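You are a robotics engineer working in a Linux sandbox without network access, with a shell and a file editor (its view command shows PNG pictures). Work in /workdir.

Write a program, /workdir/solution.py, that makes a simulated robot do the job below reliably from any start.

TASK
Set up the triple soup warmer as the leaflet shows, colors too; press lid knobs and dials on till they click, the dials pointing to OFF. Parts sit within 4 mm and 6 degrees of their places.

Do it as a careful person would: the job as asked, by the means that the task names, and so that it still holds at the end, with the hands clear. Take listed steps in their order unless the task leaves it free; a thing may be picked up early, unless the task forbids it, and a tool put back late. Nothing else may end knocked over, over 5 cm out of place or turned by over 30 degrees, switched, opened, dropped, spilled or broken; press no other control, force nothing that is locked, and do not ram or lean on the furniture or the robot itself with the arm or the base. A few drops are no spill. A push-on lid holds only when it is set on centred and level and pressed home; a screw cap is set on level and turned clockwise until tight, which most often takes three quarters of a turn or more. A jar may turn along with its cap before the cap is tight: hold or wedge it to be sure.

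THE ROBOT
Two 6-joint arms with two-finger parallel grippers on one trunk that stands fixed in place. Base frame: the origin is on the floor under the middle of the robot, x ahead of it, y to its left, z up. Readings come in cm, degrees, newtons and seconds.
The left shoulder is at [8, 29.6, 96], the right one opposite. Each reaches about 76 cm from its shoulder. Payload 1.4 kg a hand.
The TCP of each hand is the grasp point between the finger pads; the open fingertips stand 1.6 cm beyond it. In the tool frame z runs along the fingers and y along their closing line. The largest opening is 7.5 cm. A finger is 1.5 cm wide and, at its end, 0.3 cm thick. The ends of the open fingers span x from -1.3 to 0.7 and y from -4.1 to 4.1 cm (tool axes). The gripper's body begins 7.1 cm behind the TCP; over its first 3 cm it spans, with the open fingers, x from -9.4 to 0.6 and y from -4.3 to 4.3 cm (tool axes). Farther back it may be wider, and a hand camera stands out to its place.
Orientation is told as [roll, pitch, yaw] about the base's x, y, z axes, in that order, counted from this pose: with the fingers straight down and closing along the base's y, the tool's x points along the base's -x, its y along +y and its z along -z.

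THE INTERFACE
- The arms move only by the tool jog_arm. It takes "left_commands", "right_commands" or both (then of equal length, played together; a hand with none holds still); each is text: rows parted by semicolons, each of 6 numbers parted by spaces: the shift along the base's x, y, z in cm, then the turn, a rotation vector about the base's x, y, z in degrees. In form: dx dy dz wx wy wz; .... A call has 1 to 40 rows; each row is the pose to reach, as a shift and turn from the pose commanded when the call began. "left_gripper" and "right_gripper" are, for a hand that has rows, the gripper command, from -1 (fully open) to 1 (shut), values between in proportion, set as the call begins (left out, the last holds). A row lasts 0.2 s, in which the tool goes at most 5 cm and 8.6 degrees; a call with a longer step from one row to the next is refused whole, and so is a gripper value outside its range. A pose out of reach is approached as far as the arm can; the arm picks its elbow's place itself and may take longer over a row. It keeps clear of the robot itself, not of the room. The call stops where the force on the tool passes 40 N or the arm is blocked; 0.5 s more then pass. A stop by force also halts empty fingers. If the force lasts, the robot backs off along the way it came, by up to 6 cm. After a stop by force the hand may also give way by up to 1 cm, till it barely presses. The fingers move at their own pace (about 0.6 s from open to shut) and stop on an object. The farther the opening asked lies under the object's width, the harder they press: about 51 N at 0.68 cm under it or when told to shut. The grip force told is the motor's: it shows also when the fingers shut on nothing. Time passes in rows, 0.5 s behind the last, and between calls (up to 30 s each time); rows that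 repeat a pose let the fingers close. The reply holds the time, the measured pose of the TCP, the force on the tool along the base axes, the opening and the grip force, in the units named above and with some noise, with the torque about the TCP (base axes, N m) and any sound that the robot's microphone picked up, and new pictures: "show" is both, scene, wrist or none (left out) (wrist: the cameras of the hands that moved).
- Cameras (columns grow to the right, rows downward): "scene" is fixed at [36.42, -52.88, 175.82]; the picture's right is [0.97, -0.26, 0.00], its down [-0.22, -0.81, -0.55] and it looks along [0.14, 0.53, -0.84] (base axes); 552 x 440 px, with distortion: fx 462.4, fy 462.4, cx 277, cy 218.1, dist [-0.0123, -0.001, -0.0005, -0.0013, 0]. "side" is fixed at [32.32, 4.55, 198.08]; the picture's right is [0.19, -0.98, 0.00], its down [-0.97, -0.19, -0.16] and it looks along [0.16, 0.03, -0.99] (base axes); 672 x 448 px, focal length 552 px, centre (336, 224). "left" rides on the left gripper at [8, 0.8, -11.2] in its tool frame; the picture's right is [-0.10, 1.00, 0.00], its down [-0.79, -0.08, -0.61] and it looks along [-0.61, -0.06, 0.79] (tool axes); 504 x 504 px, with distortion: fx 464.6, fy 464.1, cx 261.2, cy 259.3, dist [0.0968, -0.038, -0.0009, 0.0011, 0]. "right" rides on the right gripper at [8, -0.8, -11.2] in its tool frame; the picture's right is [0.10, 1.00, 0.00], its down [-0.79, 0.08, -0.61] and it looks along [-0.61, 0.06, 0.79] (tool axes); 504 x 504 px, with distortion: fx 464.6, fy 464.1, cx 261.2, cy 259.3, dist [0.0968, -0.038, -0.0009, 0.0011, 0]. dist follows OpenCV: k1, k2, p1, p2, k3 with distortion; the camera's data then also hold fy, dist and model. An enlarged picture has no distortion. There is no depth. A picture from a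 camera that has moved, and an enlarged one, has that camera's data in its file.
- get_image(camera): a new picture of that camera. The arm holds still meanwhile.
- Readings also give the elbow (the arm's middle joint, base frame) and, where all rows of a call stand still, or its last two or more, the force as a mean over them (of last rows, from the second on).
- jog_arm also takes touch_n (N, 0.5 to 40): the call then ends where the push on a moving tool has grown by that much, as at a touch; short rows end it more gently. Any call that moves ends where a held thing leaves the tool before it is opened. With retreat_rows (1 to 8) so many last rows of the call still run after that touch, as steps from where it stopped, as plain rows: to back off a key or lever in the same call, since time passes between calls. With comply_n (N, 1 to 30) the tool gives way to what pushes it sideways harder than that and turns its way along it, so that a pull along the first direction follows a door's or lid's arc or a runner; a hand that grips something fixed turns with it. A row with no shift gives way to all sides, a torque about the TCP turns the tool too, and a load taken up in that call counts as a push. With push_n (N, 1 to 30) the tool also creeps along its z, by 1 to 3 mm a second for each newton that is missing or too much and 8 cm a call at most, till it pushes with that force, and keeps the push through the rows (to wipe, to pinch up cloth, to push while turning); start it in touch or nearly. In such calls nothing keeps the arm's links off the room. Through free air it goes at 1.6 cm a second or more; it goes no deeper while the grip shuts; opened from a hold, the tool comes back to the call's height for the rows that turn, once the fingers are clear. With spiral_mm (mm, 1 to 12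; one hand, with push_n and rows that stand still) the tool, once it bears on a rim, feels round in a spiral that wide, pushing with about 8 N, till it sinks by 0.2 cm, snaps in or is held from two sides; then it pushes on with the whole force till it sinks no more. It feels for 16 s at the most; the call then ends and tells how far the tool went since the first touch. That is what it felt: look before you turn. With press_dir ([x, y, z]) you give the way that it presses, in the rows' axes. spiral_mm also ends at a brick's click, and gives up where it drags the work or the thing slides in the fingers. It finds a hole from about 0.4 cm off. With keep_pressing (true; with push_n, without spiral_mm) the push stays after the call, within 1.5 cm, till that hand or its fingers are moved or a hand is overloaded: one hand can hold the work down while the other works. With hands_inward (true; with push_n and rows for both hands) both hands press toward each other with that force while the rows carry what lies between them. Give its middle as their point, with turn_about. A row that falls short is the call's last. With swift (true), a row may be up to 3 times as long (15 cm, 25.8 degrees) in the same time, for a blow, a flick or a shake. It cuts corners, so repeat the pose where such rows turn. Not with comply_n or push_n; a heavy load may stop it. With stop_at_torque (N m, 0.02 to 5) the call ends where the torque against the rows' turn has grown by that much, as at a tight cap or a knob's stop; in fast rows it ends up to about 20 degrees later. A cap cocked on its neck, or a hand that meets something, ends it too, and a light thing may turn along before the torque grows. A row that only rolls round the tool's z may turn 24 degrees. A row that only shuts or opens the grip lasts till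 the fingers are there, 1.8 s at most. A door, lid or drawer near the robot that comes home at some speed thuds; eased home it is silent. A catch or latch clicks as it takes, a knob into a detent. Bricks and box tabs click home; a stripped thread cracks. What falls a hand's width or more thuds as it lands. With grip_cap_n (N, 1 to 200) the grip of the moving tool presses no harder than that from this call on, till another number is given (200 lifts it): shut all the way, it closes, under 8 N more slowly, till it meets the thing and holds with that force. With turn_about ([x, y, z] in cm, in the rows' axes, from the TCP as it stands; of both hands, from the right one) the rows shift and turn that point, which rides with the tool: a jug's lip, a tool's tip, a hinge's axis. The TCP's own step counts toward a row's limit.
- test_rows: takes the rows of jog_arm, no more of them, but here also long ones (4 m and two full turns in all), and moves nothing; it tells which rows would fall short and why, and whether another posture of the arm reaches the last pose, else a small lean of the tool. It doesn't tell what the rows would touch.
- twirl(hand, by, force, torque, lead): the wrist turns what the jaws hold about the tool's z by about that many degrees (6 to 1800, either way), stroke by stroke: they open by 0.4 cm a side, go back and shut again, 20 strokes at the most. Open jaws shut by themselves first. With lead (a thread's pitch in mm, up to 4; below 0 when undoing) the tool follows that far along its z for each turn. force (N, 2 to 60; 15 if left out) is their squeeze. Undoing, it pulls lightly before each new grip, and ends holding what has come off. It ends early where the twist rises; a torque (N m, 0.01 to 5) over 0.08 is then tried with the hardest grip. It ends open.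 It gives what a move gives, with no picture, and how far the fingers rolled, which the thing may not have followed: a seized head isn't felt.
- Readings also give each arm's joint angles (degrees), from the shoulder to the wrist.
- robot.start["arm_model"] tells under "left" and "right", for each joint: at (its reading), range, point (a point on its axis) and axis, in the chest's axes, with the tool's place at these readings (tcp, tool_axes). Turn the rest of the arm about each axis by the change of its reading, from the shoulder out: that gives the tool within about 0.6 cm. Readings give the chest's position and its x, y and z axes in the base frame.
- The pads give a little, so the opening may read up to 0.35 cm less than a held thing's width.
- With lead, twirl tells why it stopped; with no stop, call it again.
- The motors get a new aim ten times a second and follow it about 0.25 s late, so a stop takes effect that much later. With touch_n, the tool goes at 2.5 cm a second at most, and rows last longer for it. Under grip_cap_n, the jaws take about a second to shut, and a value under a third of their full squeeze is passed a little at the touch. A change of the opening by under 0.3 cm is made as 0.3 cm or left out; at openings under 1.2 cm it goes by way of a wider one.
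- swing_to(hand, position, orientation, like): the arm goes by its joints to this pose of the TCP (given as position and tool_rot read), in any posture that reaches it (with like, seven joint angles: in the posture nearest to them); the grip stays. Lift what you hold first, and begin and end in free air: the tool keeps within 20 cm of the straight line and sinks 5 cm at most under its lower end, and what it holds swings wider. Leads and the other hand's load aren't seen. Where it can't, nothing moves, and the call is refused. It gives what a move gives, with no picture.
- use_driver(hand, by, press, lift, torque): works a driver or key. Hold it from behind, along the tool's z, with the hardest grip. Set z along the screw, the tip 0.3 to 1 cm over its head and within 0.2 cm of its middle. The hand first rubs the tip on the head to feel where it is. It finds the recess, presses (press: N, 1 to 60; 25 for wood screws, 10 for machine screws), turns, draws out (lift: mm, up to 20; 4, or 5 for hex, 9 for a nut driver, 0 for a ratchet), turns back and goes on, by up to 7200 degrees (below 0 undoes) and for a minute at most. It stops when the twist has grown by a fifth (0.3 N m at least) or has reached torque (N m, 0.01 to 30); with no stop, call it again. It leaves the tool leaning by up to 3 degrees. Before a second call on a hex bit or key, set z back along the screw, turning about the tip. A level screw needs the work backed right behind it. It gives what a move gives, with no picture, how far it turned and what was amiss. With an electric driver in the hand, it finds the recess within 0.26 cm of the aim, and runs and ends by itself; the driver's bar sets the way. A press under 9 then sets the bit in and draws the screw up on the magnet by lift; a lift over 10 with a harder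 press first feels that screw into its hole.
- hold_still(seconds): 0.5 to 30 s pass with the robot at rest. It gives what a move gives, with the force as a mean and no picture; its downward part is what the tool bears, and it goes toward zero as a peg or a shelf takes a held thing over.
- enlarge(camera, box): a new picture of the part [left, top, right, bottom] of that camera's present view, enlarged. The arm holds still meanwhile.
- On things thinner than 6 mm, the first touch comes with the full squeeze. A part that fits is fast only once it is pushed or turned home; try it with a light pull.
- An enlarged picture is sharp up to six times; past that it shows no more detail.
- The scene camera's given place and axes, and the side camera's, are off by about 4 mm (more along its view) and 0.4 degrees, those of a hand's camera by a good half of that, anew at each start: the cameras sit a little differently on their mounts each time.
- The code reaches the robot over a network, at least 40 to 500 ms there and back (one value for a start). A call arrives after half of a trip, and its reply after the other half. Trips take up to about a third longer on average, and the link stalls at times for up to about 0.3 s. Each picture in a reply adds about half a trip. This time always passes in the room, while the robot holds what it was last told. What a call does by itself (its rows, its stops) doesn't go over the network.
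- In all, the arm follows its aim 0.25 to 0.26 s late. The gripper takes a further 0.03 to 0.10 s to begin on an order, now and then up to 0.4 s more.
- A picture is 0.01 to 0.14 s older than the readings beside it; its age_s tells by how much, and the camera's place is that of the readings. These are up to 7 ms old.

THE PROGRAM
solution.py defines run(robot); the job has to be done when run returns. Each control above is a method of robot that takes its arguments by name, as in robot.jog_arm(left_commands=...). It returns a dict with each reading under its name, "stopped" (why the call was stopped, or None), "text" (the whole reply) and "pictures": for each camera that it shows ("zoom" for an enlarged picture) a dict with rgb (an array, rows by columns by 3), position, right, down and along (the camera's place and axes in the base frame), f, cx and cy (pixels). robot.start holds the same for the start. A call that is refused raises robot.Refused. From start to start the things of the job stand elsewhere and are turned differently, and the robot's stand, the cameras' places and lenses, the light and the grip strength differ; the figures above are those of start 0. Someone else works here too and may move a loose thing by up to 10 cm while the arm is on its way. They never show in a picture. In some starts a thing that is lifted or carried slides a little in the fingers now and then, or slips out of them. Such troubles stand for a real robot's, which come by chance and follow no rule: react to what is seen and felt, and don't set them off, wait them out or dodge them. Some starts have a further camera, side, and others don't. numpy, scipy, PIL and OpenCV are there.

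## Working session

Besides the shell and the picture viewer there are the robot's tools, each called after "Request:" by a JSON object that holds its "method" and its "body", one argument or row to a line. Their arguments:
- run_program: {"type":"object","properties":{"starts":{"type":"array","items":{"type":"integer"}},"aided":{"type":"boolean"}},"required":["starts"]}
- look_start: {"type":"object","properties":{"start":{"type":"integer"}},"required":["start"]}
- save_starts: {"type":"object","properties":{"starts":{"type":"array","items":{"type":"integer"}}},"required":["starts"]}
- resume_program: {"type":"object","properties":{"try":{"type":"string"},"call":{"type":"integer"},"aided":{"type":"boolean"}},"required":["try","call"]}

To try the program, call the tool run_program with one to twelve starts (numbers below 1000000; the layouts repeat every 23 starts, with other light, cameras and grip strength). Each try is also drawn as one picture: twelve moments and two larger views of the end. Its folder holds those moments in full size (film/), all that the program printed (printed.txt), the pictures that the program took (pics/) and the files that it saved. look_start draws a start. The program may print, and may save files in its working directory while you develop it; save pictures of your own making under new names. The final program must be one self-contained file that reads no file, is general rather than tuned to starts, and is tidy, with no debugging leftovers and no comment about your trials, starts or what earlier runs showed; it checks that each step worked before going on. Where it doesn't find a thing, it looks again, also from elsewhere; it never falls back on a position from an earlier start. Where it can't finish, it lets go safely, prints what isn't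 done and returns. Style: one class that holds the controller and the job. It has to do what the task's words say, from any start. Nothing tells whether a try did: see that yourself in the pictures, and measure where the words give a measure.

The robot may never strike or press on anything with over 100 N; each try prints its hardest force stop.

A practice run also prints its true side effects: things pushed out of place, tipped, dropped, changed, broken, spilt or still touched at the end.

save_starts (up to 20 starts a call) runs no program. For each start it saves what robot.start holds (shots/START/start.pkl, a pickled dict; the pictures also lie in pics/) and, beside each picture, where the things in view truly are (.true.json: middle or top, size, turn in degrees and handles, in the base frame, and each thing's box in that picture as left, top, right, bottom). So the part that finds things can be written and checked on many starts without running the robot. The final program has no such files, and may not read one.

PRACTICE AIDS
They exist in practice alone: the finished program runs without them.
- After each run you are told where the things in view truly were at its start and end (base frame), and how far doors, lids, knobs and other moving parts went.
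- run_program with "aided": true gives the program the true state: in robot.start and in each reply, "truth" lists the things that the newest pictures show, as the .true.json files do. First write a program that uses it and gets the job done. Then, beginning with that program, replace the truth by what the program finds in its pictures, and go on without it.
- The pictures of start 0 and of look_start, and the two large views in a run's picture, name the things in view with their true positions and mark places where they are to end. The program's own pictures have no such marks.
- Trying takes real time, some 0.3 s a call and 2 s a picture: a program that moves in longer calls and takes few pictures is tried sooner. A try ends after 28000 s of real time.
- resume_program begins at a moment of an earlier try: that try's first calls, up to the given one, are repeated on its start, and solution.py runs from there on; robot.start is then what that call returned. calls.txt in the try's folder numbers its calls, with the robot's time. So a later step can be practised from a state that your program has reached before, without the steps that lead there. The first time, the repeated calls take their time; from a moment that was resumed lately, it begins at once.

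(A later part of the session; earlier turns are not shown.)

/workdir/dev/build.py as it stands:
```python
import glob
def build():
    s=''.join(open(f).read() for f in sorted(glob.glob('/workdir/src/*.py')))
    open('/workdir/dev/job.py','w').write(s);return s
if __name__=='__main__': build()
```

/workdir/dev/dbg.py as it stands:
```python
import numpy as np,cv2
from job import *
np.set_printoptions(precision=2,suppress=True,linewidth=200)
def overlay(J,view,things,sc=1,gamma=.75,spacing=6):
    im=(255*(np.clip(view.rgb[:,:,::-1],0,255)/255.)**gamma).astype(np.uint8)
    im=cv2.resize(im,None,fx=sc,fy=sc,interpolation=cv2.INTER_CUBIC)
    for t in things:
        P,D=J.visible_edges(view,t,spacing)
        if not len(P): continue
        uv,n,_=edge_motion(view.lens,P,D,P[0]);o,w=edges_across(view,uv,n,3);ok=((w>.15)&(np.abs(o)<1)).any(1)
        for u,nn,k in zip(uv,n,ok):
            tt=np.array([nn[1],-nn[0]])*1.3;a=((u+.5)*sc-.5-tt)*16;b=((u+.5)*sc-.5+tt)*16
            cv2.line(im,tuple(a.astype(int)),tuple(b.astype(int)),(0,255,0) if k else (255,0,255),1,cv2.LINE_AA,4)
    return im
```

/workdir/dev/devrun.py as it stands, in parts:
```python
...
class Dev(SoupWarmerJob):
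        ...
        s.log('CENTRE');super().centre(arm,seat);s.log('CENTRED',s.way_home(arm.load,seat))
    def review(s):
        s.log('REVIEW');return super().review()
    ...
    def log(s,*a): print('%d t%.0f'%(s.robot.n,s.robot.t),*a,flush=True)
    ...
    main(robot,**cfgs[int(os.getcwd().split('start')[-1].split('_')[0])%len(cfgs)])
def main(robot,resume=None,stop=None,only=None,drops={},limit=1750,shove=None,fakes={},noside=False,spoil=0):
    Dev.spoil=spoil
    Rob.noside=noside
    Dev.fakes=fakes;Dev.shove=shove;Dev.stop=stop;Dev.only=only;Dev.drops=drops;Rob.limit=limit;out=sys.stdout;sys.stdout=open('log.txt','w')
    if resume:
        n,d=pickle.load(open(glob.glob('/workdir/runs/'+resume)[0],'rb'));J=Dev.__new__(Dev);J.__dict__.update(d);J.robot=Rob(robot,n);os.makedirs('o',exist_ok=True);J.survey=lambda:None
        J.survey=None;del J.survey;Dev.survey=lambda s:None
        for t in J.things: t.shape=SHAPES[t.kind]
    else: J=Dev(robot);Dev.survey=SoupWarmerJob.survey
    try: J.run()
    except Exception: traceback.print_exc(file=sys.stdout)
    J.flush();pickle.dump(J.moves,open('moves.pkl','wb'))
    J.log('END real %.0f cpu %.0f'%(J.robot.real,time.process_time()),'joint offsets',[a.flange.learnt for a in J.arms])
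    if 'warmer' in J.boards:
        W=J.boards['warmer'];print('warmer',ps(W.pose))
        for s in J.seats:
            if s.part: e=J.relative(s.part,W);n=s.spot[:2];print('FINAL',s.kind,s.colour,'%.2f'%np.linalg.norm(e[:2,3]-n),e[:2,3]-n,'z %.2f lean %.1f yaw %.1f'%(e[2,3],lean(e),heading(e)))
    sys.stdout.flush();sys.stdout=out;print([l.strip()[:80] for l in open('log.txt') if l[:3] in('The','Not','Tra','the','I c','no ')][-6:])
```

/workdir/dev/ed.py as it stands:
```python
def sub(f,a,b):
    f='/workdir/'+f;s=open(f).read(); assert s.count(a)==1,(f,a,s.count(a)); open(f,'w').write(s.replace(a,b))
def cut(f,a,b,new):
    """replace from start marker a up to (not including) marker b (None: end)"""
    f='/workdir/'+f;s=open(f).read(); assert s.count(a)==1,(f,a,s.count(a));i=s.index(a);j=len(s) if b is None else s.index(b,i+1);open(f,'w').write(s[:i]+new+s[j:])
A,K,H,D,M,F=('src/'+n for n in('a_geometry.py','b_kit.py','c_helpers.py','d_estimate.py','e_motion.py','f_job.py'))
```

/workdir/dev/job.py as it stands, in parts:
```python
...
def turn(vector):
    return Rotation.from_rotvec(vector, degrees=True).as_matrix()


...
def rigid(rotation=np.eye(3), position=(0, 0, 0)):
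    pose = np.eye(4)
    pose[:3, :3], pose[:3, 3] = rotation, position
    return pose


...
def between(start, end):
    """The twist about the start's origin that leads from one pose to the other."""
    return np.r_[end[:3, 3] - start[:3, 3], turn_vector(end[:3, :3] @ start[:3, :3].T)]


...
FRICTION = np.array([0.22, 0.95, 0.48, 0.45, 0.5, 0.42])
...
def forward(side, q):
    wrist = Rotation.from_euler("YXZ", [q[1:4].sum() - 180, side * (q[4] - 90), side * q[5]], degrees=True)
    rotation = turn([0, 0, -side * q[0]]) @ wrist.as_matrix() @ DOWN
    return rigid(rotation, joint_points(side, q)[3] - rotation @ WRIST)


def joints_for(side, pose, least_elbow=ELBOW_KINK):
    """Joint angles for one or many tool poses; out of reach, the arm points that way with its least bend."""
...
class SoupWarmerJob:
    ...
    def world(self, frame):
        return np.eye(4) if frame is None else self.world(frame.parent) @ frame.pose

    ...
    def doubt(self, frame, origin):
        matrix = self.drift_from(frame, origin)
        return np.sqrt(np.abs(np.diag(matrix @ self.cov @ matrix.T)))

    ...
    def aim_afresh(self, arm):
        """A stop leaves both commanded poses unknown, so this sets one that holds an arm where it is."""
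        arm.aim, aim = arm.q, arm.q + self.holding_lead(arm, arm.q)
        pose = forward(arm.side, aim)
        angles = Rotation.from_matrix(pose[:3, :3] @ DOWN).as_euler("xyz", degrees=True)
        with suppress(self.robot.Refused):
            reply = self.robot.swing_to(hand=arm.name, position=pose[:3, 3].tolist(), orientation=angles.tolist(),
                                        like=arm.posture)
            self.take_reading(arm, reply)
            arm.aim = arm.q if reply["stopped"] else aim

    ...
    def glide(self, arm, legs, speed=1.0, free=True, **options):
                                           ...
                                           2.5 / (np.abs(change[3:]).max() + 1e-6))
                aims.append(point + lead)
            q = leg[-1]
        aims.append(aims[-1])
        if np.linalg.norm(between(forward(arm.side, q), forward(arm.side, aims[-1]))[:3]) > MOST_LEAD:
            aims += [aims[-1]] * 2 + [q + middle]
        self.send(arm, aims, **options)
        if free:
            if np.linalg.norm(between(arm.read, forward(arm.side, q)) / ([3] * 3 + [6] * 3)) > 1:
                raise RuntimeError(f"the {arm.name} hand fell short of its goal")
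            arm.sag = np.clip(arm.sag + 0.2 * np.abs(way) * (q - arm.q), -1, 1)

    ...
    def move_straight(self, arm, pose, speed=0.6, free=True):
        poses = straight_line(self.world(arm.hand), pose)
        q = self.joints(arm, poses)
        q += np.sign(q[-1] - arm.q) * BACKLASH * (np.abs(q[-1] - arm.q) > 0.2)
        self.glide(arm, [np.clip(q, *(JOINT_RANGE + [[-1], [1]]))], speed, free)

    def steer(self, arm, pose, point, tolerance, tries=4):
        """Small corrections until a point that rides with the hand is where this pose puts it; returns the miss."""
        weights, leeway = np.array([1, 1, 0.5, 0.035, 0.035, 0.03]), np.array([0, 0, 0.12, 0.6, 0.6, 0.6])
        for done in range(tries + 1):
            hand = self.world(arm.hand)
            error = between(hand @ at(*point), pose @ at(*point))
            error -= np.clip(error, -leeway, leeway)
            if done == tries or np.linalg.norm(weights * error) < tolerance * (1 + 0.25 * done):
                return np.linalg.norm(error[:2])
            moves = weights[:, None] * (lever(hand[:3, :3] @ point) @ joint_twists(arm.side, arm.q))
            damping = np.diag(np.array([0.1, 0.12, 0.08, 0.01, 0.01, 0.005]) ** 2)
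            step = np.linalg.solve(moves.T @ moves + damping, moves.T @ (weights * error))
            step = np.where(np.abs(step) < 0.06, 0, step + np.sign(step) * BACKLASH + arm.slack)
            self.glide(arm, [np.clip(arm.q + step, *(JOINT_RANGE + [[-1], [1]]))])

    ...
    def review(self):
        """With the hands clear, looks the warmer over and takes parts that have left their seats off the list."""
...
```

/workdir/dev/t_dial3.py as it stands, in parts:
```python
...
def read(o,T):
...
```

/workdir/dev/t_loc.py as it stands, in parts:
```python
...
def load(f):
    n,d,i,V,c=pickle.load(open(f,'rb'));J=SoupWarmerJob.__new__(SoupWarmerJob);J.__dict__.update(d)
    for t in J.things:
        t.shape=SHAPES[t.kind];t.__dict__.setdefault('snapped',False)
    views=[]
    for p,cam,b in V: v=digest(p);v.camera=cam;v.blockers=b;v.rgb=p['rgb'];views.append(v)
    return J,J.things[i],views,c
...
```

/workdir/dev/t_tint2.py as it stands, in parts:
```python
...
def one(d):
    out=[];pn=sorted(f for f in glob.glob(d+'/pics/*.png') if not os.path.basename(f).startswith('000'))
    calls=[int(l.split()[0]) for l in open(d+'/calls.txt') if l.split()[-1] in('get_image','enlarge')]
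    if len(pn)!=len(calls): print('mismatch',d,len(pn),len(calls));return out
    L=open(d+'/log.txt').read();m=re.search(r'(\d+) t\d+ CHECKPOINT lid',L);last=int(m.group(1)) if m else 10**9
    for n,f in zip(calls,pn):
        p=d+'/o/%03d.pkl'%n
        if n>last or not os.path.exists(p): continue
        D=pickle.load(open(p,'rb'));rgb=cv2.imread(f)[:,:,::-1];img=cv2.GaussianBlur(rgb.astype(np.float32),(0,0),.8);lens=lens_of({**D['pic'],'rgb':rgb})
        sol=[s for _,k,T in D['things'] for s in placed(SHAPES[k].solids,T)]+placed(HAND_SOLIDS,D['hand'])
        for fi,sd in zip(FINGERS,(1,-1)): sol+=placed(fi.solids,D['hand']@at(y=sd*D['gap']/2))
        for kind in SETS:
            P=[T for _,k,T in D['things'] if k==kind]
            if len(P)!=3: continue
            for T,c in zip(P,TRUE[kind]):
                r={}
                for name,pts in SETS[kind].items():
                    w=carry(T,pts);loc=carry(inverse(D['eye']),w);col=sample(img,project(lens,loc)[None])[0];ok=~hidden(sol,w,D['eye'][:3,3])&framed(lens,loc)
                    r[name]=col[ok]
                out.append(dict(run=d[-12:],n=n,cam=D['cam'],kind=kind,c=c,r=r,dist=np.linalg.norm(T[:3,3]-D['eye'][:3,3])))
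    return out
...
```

```bash
cd /workdir; python3 - <<'E'
import pickle,glob,sys,re,numpy as np
sys.path.insert(0,'dev')
from job import *
np.set_printoptions(precision=2,suppress=True,linewidth=200)
R=[];who=[]
for f in sorted(glob.glob('runs/03[0-7]*/moves.pkl')):
    M=pickle.load(open(f,'rb'));prev=None
    for m in M:
        if m['who'] in('steer','travel','rise','move_straight') and len(m['aims'])>1:
            r=m['aims'][-1]-m['q']-m['sag'];R.append(np.r_[r,r[1:4].sum()]);who.append((f.split('/')[1],m['n'],m['who'],m['load'],m['side']))
R=np.array(R);print(len(R))
for w in('steer','travel','rise','move_straight'):
    k=np.array([x[2]==w for x in who]);print(w,k.sum());print(np.percentile(np.abs(R[k]),[50,90,99,99.9],axis=0))
k=[i for i,x in enumerate(who) if x[2] in('travel','rise','steer') and (abs(R[i,3])>1.8 or abs(R[i,2])>1.6)]
print(len(k));[print(who[i],R[i]) for i in k[:40]]
# steer outcomes
out=[]
for f in sorted(glob.glob('runs/03[0-7]*/log.txt')):
    for l in open(f):
        m=re.match(r'(\d+) t\d+\s+steer (\d+) \[(.*)\] -> \[(.*)\]',l)
        if m:
            a,b=(np.array(x.split(),float) for x in m.groups()[2:]);out.append((int(m[2]),np.linalg.norm(a[3:]),np.linalg.norm(b[3:]),f.split('/')[1],m[1]))
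o=np.array([x[:3] for x in out]);print(len(o),np.bincount(o[:,0].astype(int)),np.percentile(o[:,2],[50,90,99,99.9]),np.percentile(o[:,2]-o[:,1],[90,99,99.9]))
print([(x[0],round(x[1],1),round(x[2],1),*x[3:]) for x in out if x[2]-x[1]>1.8])
E
```

```text
12240
steer 2923
[[0.13 0.89 0.28 0.49 0.41 0.25 0.62]
 [0.29 1.14 0.63 0.9  0.73 0.56 1.33]
 [0.41 1.35 1.61 1.25 1.   0.74 1.99]
 [0.49 1.51 2.56 1.58 1.12 0.89 2.45]]
travel 3115
[[ 0.2   0.86  0.53  0.6   0.48  0.32  0.72]
 [ 0.4   1.26  1.01  1.07  0.83  0.66  1.14]
 [ 0.75  1.66  1.84  1.66  1.14  1.03  1.61]
 [55.22 25.24 57.9  26.2   7.68  5.57  4.08]]
rise 2188
[[0.09 1.17 0.63 0.67 0.23 0.18 1.12]
 [0.17 1.57 1.16 1.17 0.36 0.32 1.48]
 [0.25 2.04 1.69 1.51 0.51 0.51 1.98]
 [0.37 2.42 2.19 1.78 0.64 0.62 2.32]]
move_straight 4014
[[0.16 1.01 0.54 0.65 0.49 0.36 0.89]
 [0.29 1.36 1.09 1.18 0.8  0.63 1.32]
 [0.43 1.8  1.9  1.72 1.18 1.01 1.94]
 [0.57 2.13 2.83 2.17 1.37 1.21 3.29]]
120
('030_start100', 220, 'rise', None, 1) [-0.04 -0.89 -1.61  1.53  0.33 -0.22 -0.97]
('030_start100', 232, 'travel', 'rest', 1) [ 0.02  2.1  -2.14  1.14  0.22  0.19  1.1 ]
('030_start100', 292, 'rise', None, 1) [ 0.04 -0.48 -2.    1.39 -0.25  0.29 -1.09]
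('030_start100', 382, 'travel', None, -1) [ 0.73  0.51  0.16 -1.82  0.98  1.1  -1.15]
('030_start100', 462, 'rise', None, 1) [-0.08 -0.68 -1.81  1.61 -0.01  0.04 -0.88]
('030_start101', 156, 'rise', None, 1) [-0.01 -0.93 -1.71  1.16 -0.16 -0.03 -1.48]
('030_start101', 205, 'rise', None, 1) [ 0.15 -0.85 -1.73  1.01  0.39  0.25 -1.58]
('030_start101', 333, 'rise', None, 1) [-0.03 -0.9  -1.6   0.81 -0.27 -0.02 -1.69]
('030_start101', 416, 'travel', None, 1) [-0.06 -1.21  1.62 -0.19 -0.56 -0.06  0.22]
('030_start102', 264, 'travel', 'crock', 1) [ 0.18 -1.78  1.7  -1.26  0.62 -0.27 -1.34]
('030_start102', 406, 'travel', 'lid', 1) [-0.2   0.78  2.13  0.83  0.16  0.11  3.75]
('030_start104', 215, 'rise', None, 1) [ 0.14 -0.93 -1.73  1.49 -0.22  0.21 -1.18]
('030_start104', 378, 'rise', None, 1) [ 0.1  -0.94 -1.6   1.16 -0.19 -0.14 -1.38]
('030_start105', 281, 'travel', 'cup', 1) [ 0.28  0.35  1.99 -1.26  0.14  0.18  1.08]
('030_start105', 299, 'travel', None, 1) [-0.09  0.18  1.98 -1.34 -0.57 -0.38  0.83]
('030_start105', 321, 'travel', None, 1) [-0.    0.23  2.23 -1.77 -0.17 -0.33  0.69]
('030_start105', 342, 'travel', None, 1) [ 0.04  0.09  2.44 -2.01 -0.39 -0.54  0.52]
('030_start105', 409, 'travel', 'lid', 1) [ 0.08  0.52  2.26 -1.73 -0.48 -0.21  1.05]
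('030_start107', 197, 'travel', 'rest', 1) [-0.14  1.6  -2.19  1.71 -0.08 -0.58  1.12]
('030_start107', 311, 'travel', None, 1) [ 55.14  -4.61  25.56 -19.86   3.93   3.04   1.09]
('030_start107', 365, 'travel', 'lid', -1) [ 0.24  0.42  2.41 -1.27  0.33 -0.02  1.56]
('030_start98', 225, 'rise', None, 1) [-0.12 -0.87 -1.67  1.46 -0.16 -0.24 -1.09]
('030_start98', 321, 'travel', 'lid', -1) [ 0.14 -1.34  1.69 -0.75  0.16  0.17 -0.41]
('030_start99', 303, 'travel', None, 1) [ 58.06 -10.59  29.23 -16.1    3.01   2.91   2.54]
('030_start99', 359, 'travel', 'lid', -1) [ 0.18  0.7   1.64 -1.13  0.21  0.16  1.21]
('031_start101', 327, 'rise', None, -1) [ 0.14 -0.89 -1.8   1.41  0.37  0.26 -1.28]
('031_start108', 292, 'travel', None, 1) [ 55.23 -14.51  41.29 -25.45   1.51   0.84   1.33]
('031_start108', 368, 'travel', None, 1) [-56.33 -33.62  65.79 -26.3   -7.98  -5.72   5.88]
('031_start108', 414, 'travel', None, -1) [ 0.5   0.32  1.53 -2.05  0.74  0.28 -0.2 ]
('031_start108', 416, 'steer', None, -1) [ 0.34  0.16  1.94 -1.14 -0.51  0.41  0.96]
('031_start108', 421, 'rise', 'lid', -1) [ 0.08 -2.15  2.1  -0.62 -0.38  0.2  -0.67]
('031_start109', 448, 'rise', None, 1) [ 0.01 -0.74 -1.77  1.63  0.11  0.13 -0.88]
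('031_start112', 338, 'travel', None, 1) [ 0.12  0.05  2.33 -2.01  0.54  0.21  0.37]
('031_start112', 343, 'rise', 'lid', 1) [-0.07 -2.34  1.71  0.51 -0.05 -0.09 -0.12]
('031_start113', 228, 'travel', 'cup', 1) [ 0.26 -0.38  1.62 -1.43  0.51  0.08 -0.19]
('031_start113', 250, 'travel', 'crock', 1) [ 0.21 -1.77  1.84 -1.58  1.05 -0.34 -1.51]
('031_start113', 312, 'travel', None, -1) [ 31.38  24.56 -35.97   9.18  18.67  16.06  -2.24]
('031_start113', 408, 'travel', 'lid', 1) [-0.1  -0.91  2.21 -1.15  0.05  0.05  0.16]
('031_start113', 427, 'travel', 'knob', 1) [-0.42 -2.07  2.26 -1.59  0.22  0.31 -1.41]
('031_start114', 80, 'rise', None, -1) [ 0.08 -0.71 -1.62  1.38 -0.19  0.04 -0.95]
3553 [1613 1204  566  113   37   20] [0.43 0.82 1.85 4.91] [0.24 0.79 1.85]
[(5, np.float64(0.4), np.float64(2.6), '031_start117', '543'), (5, np.float64(0.1), np.float64(2.8), '031_start117', '553'), (5, np.float64(0.3), np.float64(3.2), '031_start117', '745'), (5, np.float64(0.2), np.float64(2.3), '031_start117', '762')]
```

```bash
cd /workdir; python3 - <<'E'
import pickle,glob,sys,re,numpy as np
sys.path.insert(0,'dev')
from job import *
np.set_printoptions(precision=2,suppress=True,linewidth=200)
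def resid(m):
    a=m['aims'];way=np.zeros(6)
    path=np.vstack([m['a0'],a])
    r=a[-1]-m['q']-m['sag'];mv=m['q']-m['q0']
    return r-np.where(np.abs(mv)>.3,np.sign(mv)*FRICTION,0)
rows=[]
for f in sorted(glob.glob('runs/03[0-37]*/moves.pkl')):
    M=[m for m in pickle.load(open(f,'rb')) if m['side']==1 and m['who'] in('steer','rise','move_straight') and len(m['aims'])>1 and np.abs(m['aims'][-1]-m['q']).max()<8]
    if len(M)<100: continue
    sw=sum('swing' in l for l in open(f.replace('moves.pkl','calls.txt')))
    r=np.array([resid(m) for m in M]);p=r[:,1:4].sum(1)
    k=len(M)//4
    rows.append([sw]+[p[i*k:(i+1)*k].mean() for i in range(4)]+[r[i*k:(i+1)*k,2].mean() for i in range(4)]+[r[i*k:(i+1)*k,0].mean() for i in range(4)])
    if '117' in f: print(f,[(M[i]['n'],round(float(p[i:i+10].mean()),1),round(float(r[i:i+10,2].mean()),1)) for i in range(0,len(M),10)])
rows=np.array(rows)
for k in (rows[:,0]==0,rows[:,0]>0): print(k.sum(),'mean',rows[k,1:].mean(0),'\n   std',rows[k,1:].std(0))
E
grep -n "TEXT" runs/031_start117/log.txt | grep -v snap; grep swing runs/031_start117/calls.txt
```

```text
runs/031_start117/moves.pkl [(16, -0.1, -0.2), (110, -0.4, 0.2), (126, 0.1, 0.1), (148, 0.1, -0.1), (173, -0.0, -0.2), (198, 0.2, -0.2), (224, -0.0, -0.1), (249, 0.3, -0.4), (275, 0.1, -0.2), (303, -0.6, 0.2), (355, -0.0, -0.1), (469, -0.4, 0.9), (491, 0.4, 1.2), (510, 0.6, 1.9), (523, 0.4, 1.9), (539, 0.6, 2.5), (552, 0.5, 1.6), (571, 0.1, 1.0), (605, 0.6, 1.1), (623, 0.3, 1.5), (640, 0.6, 1.6), (657, 0.1, 1.0), (717, 0.5, 2.1), (732, 0.4, 2.6), (746, 0.3, 2.1), (763, 0.3, 1.4)]
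runs/033_start117/moves.pkl [(16, 0.0, -0.1), (41, 0.1, 0.1), (86, 0.1, 0.0), (108, -0.1, 0.1), (131, 0.1, -0.0), (154, 0.1, 0.1), (179, -0.1, -0.1), (204, 0.1, 0.2), (229, 0.0, -0.0), (262, 0.1, 0.3), (284, 0.1, 0.1), (349, 0.1, 0.2), (395, 0.3, 0.1), (419, 0.1, -0.1)]
37 mean [ 0.02  0.    0.08  0.16 -0.   -0.01 -0.02 -0.03 -0.03 -0.    0.01 -0.  ] 
   std [0.08 0.08 0.12 0.12 0.08 0.11 0.12 0.15 0.03 0.05 0.04 0.05]
11 mean [ 0.03 -0.02  0.13  0.17  0.02  0.04  0.21  0.25 -0.    0.01  0.03 -0.01] 
   std [0.06 0.08 0.18 0.14 0.06 0.12 0.48 0.51 0.05 0.04 0.06 0.08]
303:    TEXT 315 stopped in row 7 (left hand): the held thing left the tool; the commanded pose is now the measured one
425:    TEXT 425 stopped in row 8 (right hand): the held thing left the tool; the commanded pose is now the measured one
316 700.7 s swing_to
426 1001.2 s swing_to
```

```bash
cd /workdir/dev; python3 - <<'E'
from ed import *
sub(M,'''            if np.linalg.norm(between(arm.read, forward(arm.side, q)) / ([3] * 3 + [6] * 3)) > 1:
                raise''','''            if np.linalg.norm(between(arm.read, forward(arm.side, q)) / ([3] * 3 + [6] * 3)) > 1:
                self.aim_afresh(arm)
                raise''')
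sub(M,'''        """A stop leaves both commanded poses unknown, so this sets one that holds an arm where it is."""''',
'''        """Sets a commanded pose that holds an arm where it is, for when the present one is unknown or in doubt."""''')
sub(M,'''        """Small corrections until a point that rides with the hand is where this pose puts it; returns the miss."""
        weights, leeway = np.array([1, 1, 0.5, 0.035, 0.035, 0.03]), np.array([0, 0, 0.12, 0.6, 0.6, 0.6])
''','''        """Small corrections until a point that rides with the hand is where this pose puts it; returns the miss.

        A hand that is turned well off isn't following its aims; it is aimed afresh and brought back first.
        """
        weights, leeway = np.array([1, 1, 0.5, 0.035, 0.035, 0.03]), np.array([0, 0, 0.12, 0.6, 0.6, 0.6])
        renewed = False
''')
sub(M,'''        for done in range(tries + 1):
            hand = self.world(arm.hand)
''','''        for done in range(tries + 1):
            if not renewed and np.linalg.norm(between(self.world(arm.hand), pose)[3:]) > 2.5:
                renewed, arm.sag = True, np.zeros(6)
                self.aim_afresh(arm)
                self.move_straight(arm, pose)
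            hand = self.world(arm.hand)
''')
s=open('devrun.py').read()
s=s.replace("noside=False,spoil=0):","noside=False,spoil=0,desync=0):").replace("    try: J.run()","    if desync: a=J.arms[0];T=forward(1,a.aim);a.aim=joints_for(1,rigid(turn([0,desync,0])@T[:3,:3],T[:3,3]))\n    try: J.run()")
s=s.replace("    def review(s):","    def aim_afresh(s,arm): s.log('AFRESH',arm.name);return super().aim_afresh(arm)\n    def review(s):")
open('devrun.py','w').write(s)
E
cd ..; python3 dev/build.py; awk 'length>120' dev/job.py | wc -l; diff dev/job.py src_v8/solution_039.py
cat > solution.py <<'E'
import sys
sys.path.insert(0,'/workdir/dev')
import devrun
def run(robot):
    devrun.main(robot,resume='037_start137/ck_479.pkl',limit=1200,noside=True,stop='rest',desync=4)
E
```

```text
0
1074c1074
<         """Sets a commanded pose that holds an arm where it is, for when the present one is unknown or in doubt."""
---
>         """A stop leaves both commanded poses unknown, so this sets one that holds an arm where it is."""
1123d1122
<                 self.aim_afresh(arm)
1145,1148c1144
<         """Small corrections until a point that rides with the hand is where this pose puts it; returns the miss.
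< 
<         A hand that is turned well off isn't following its aims; it is aimed afresh and brought back first.
<         """
---
>         """Small corrections until a point that rides with the hand is where this pose puts it; returns the miss."""
1150d1145
<         renewed = False
1152,1155d1146
<             if not renewed and np.linalg.norm(between(self.world(arm.hand), pose)[3:]) > 2.5:
<                 renewed, arm.sag = True, np.zeros(6)
<                 self.aim_afresh(arm)
<                 self.move_straight(arm, pose)
```

Request:
{"method": "resume_program", "body": {
  "try": "037_start137",
  "call": 479
}}

```text
start 137: the program ran to its end; ended at 1158 s after 59 calls; force stops 0; side effects: none; picture: runs/040_start137/film.png
truly, at the start (base frame, cm): warmer base middle [64.7, 17.3, 77.6], turned -90.0 degrees; small cream crock middle [64.9, 50.9, 78.4], turned -83.0 degrees; small crock lid middle [64.9, -13.3, 76.8], turned -91.0 degrees; lid rest middle [45.3, 36.2, 78.9], turned -88.0 degrees; potato soup marker middle [46.3, 1.2, 76.7], turned -88.0 degrees; small red crock middle [49.0, 62.8, 78.4], turned -83.0 degrees; small crock lid middle [50.4, -26.7, 76.8], turned -91.0 degrees; lid rest middle [45.5, 29.2, 78.9], turned -88.0 degrees; chili soup marker middle [45.9, 15.2, 76.7], turned -88.0 degrees; small green crock middle [63.4, 64.5, 78.4], turned -83.0 degrees; small crock lid middle [64.8, -26.9, 76.8], turned -91.0 degrees; lid rest middle [45.7, 22.2, 78.9], turned -88.0 degrees; pea soup marker middle [46.1, 8.2, 76.7], turned -88.0 degrees; steel spoon cup middle [50.6, 49.3, 78.8], turned -83.0 degrees; black lid knob middle [53.3, -8.9, 76.0], turned -91.0 degrees; white heat dial middle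 [47.3, -8.9, 75.7], turned -66.0 degrees
truly, at the end (base frame, cm): warmer base middle [64.7, 17.3, 77.6], turned -90.0 degrees; small cream crock middle [65.1, 31.0, 79.2], turned -106.0 degrees; small crock lid middle [65.1, 17.5, 84.1], turned -50.0 degrees; lid rest middle [72.1, 30.9, 83.1], turned -89.0 degrees; potato soup marker middle [55.4, 34.0, 79.5], turned -89.0 degrees; small red crock middle [65.2, 17.4, 79.2], turned -129.0 degrees; small crock lid middle [65.0, 30.9, 84.1], turned -48.0 degrees; lid rest middle [72.2, 3.8, 83.1], turned -90.0 degrees; chili soup marker middle [55.6, 20.5, 79.5], turned -90.0 degrees; small green crock middle [65.2, 3.7, 79.2], turned -133.0 degrees; small crock lid middle [65.2, 3.7, 84.1], turned -89.0 degrees; lid rest middle [72.2, 17.4, 83.1], turned -89.0 degrees; pea soup marker middle [55.6, 7.0, 79.5], turned -90.0 degrees; steel spoon cup middle [74.1, 10.6, 80.5], turned -114.0 degrees; black lid knob middle [65.0, 30.9, 86.2], turned -55.0 degrees; white heat dial middle [55.6, 27.3, 78.5], turned -89.0 degrees
['The warmer is set up.']
```

```bash
cd /workdir; cp src_v8/solution_039.py solution.py; cut -c1-170 runs/040*/log.txt | grep -v "SEATED [dcgr]\|  see " | head -50
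```

```text
479 t1077 CHECKPOINT cover real 0 cpu 1 04:02:58
479 t1077 PICK lid [65.47 30.98 82.54 | 1.2 -10.2 -16.9] left cost 0.2 tilt 40 az -1->23 drop 0.1 to [49.8  47.89 80.05] RELAY lean 10->0
481 t1083 AFRESH left
483 t1086   steer 2 [ 0.22 -0.23  0.44 -1.75  2.74 -0.52] -> [-0.01  0.17  0.16  0.12  0.12 -0.05]
487 t1092   steer 2 [ 0.12  0.25 -0.1   0.01 -0.46  0.23] -> [-0.11  0.02 -0.01 -0.32 -0.03  0.4 ]
488 t1092   grip 0 -> 2.69
496 t1105   steer 0 [-0.07 -0.02 -0.36  0.07  0.23 -0.29] -> [-0.07 -0.02 -0.36  0.07  0.23 -0.29]
496 t1105   lower from [0.07 0.02 0.76]
497 t1107   lower True off [-0.12  0.09  0.    0.15  0.26 -0.06] F [-0.2  0.1 -0.5]
498 t1108   grip 4.4 -> 4.4
502 t1110 CHECKPOINT cover real 52 cpu 11 04:04:00
502 t1110 PICK lid [50.13 48.21 74.76 | 0.0 -0.0 6.2] left cost 0.5 tilt 38 az 22->-3 drop 0.1 to [63.64 31.08 87.25] final lean 0->0
504 t1115   steer 0 [ 0.01  0.18 -0.02  0.28 -0.18  0.22] -> [ 0.01  0.18 -0.02  0.28 -0.18  0.22]
506 t1118   steer 0 [ 0.06 -0.   -0.23  0.04 -0.57  0.08] -> [ 0.06 -0.   -0.23  0.04 -0.57  0.08]
507 t1120   grip 0 -> 2.69
514 t1134   steer 1 [-0.01 -0.03 -0.4   0.05 -0.19 -0.24] -> [-0.07 -0.06 -0.11 -0.07 -0.08 -0.44]
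514 t1134   lower from [0.07 0.06 1.21]
515 t1135   lower True off [ 0.04 -0.01  0.1  -0.04 -0.23 -0.27] F [0.2 0.4 0.7]
515 t1135 CENTRE
519 t1139   steer 1 [-0.23 -0.08 -0.3   0.15  0.4  -0.  ] -> [-0.04 -0.09 -0.04  0.17  0.1   0.06]
522 t1139 CENTRED [-0.09 -0.09 -0.1 ]
523 t1142   grip 4.4 -> 4.37
525 t1144 SEATED lid [-0.05 -0.09 0.04 | -0.0 0.2 0.7]
525 t1144 REVIEW
532 t1149 SEATED lid [-0.06 -0.09 0.04 | -0.1 -0.0 0.7]
535 t1149 SEATED lid [-0.10 -0.01 0.05 | -0.1 -0.2 71.1]
538 t1149 SEATED lid [0.02 0.01 0.03 | -0.2 -0.0 72.6]
The warmer is set up.
538 t1149 END real 134 cpu 31 joint offsets [array([-0.5 ,  1.43,  0.59,  2.42, -1.2 ,  1.26]), array([0.13, 0.36, 0.23, 0.06, 0.59, 1.87])]
warmer [64.18 17.39 73.98 | -0.1 -0.0 0.5]
FINAL dial cream 0.01 [-0.   -0.01] z 3.63 lean 0.4 yaw 1.0
FINAL dial red 0.00 [-0. -0.] z 3.63 lean 0.5 yaw 0.6
FINAL dial green 0.00 [-0. -0.] z 3.64 lean 0.2 yaw -0.1
FINAL marker cream 0.01 [0.01 0.01] z 3.59 lean 0.1 yaw 0.3
FINAL marker red 0.09 [0.07 0.05] z 3.60 lean 0.3 yaw 0.1
FINAL marker green 0.04 [-0.03  0.02] z 3.60 lean 0.1 yaw 0.0
FINAL rest cream 0.06 [-0.03  0.05] z 5.02 lean 0.4 yaw 0.7
FINAL rest red 0.05 [-0.01  0.05] z 5.02 lean 0.4 yaw 0.1
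FINAL rest green 0.08 [-0.08 -0.03] z 5.03 lean 0.4 yaw 0.0
FINAL cup cream 0.20 [-0.12  0.16] z 2.52 lean 1.4 yaw -25.5
FINAL crock cream 0.25 [0.17 0.18] z 1.65 lean 0.1 yaw -19.0
FINAL crock red 0.19 [0.16 0.1 ] z 1.64 lean 0.1 yaw -40.6
FINAL crock green 0.14 [ 0.11 -0.09] z 1.65 lean 0.1 yaw -48.8
FINAL cover cream 0.13 [0.08 0.1 ] z 8.12 lean 0.1 yaw -18.3
FINAL cover red 0.16 [0.09 0.14] z 8.13 lean 0.1 yaw 30.6
FINAL cover green 0.16 [ 0.12 -0.1 ] z 8.12 lean 0.1 yaw 23.8
```

```bash
cd /workdir; cp dev/job.py solution.py; python3 -m py_compile solution.py && echo ok; wc -l solution.py; diff src_v8/solution_039.py solution.py
```

```text
ok
1874 solution.py
1074c1074
<         """A stop leaves both commanded poses unknown, so this sets one that holds an arm where it is."""
---
>         """Sets a commanded pose that holds an arm where it is, for when the present one is unknown or in doubt."""
1122a1123
>                 self.aim_afresh(arm)
1144c1145,1148
<         """Small corrections until a point that rides with the hand is where this pose puts it; returns the miss."""
---
>         """Small corrections until a point that rides with the hand is where this pose puts it; returns the miss.
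> 
>         A hand that is turned well off isn't following its aims; it is aimed afresh and brought back first.
>         """
1145a1150
>         renewed = False
1146a1152,1155
>             if not renewed and np.linalg.norm(between(self.world(arm.hand), pose)[3:]) > 2.5:
>                 renewed, arm.sag = True, np.zeros(6)
>                 self.aim_afresh(arm)
>                 self.move_straight(arm, pose)
```

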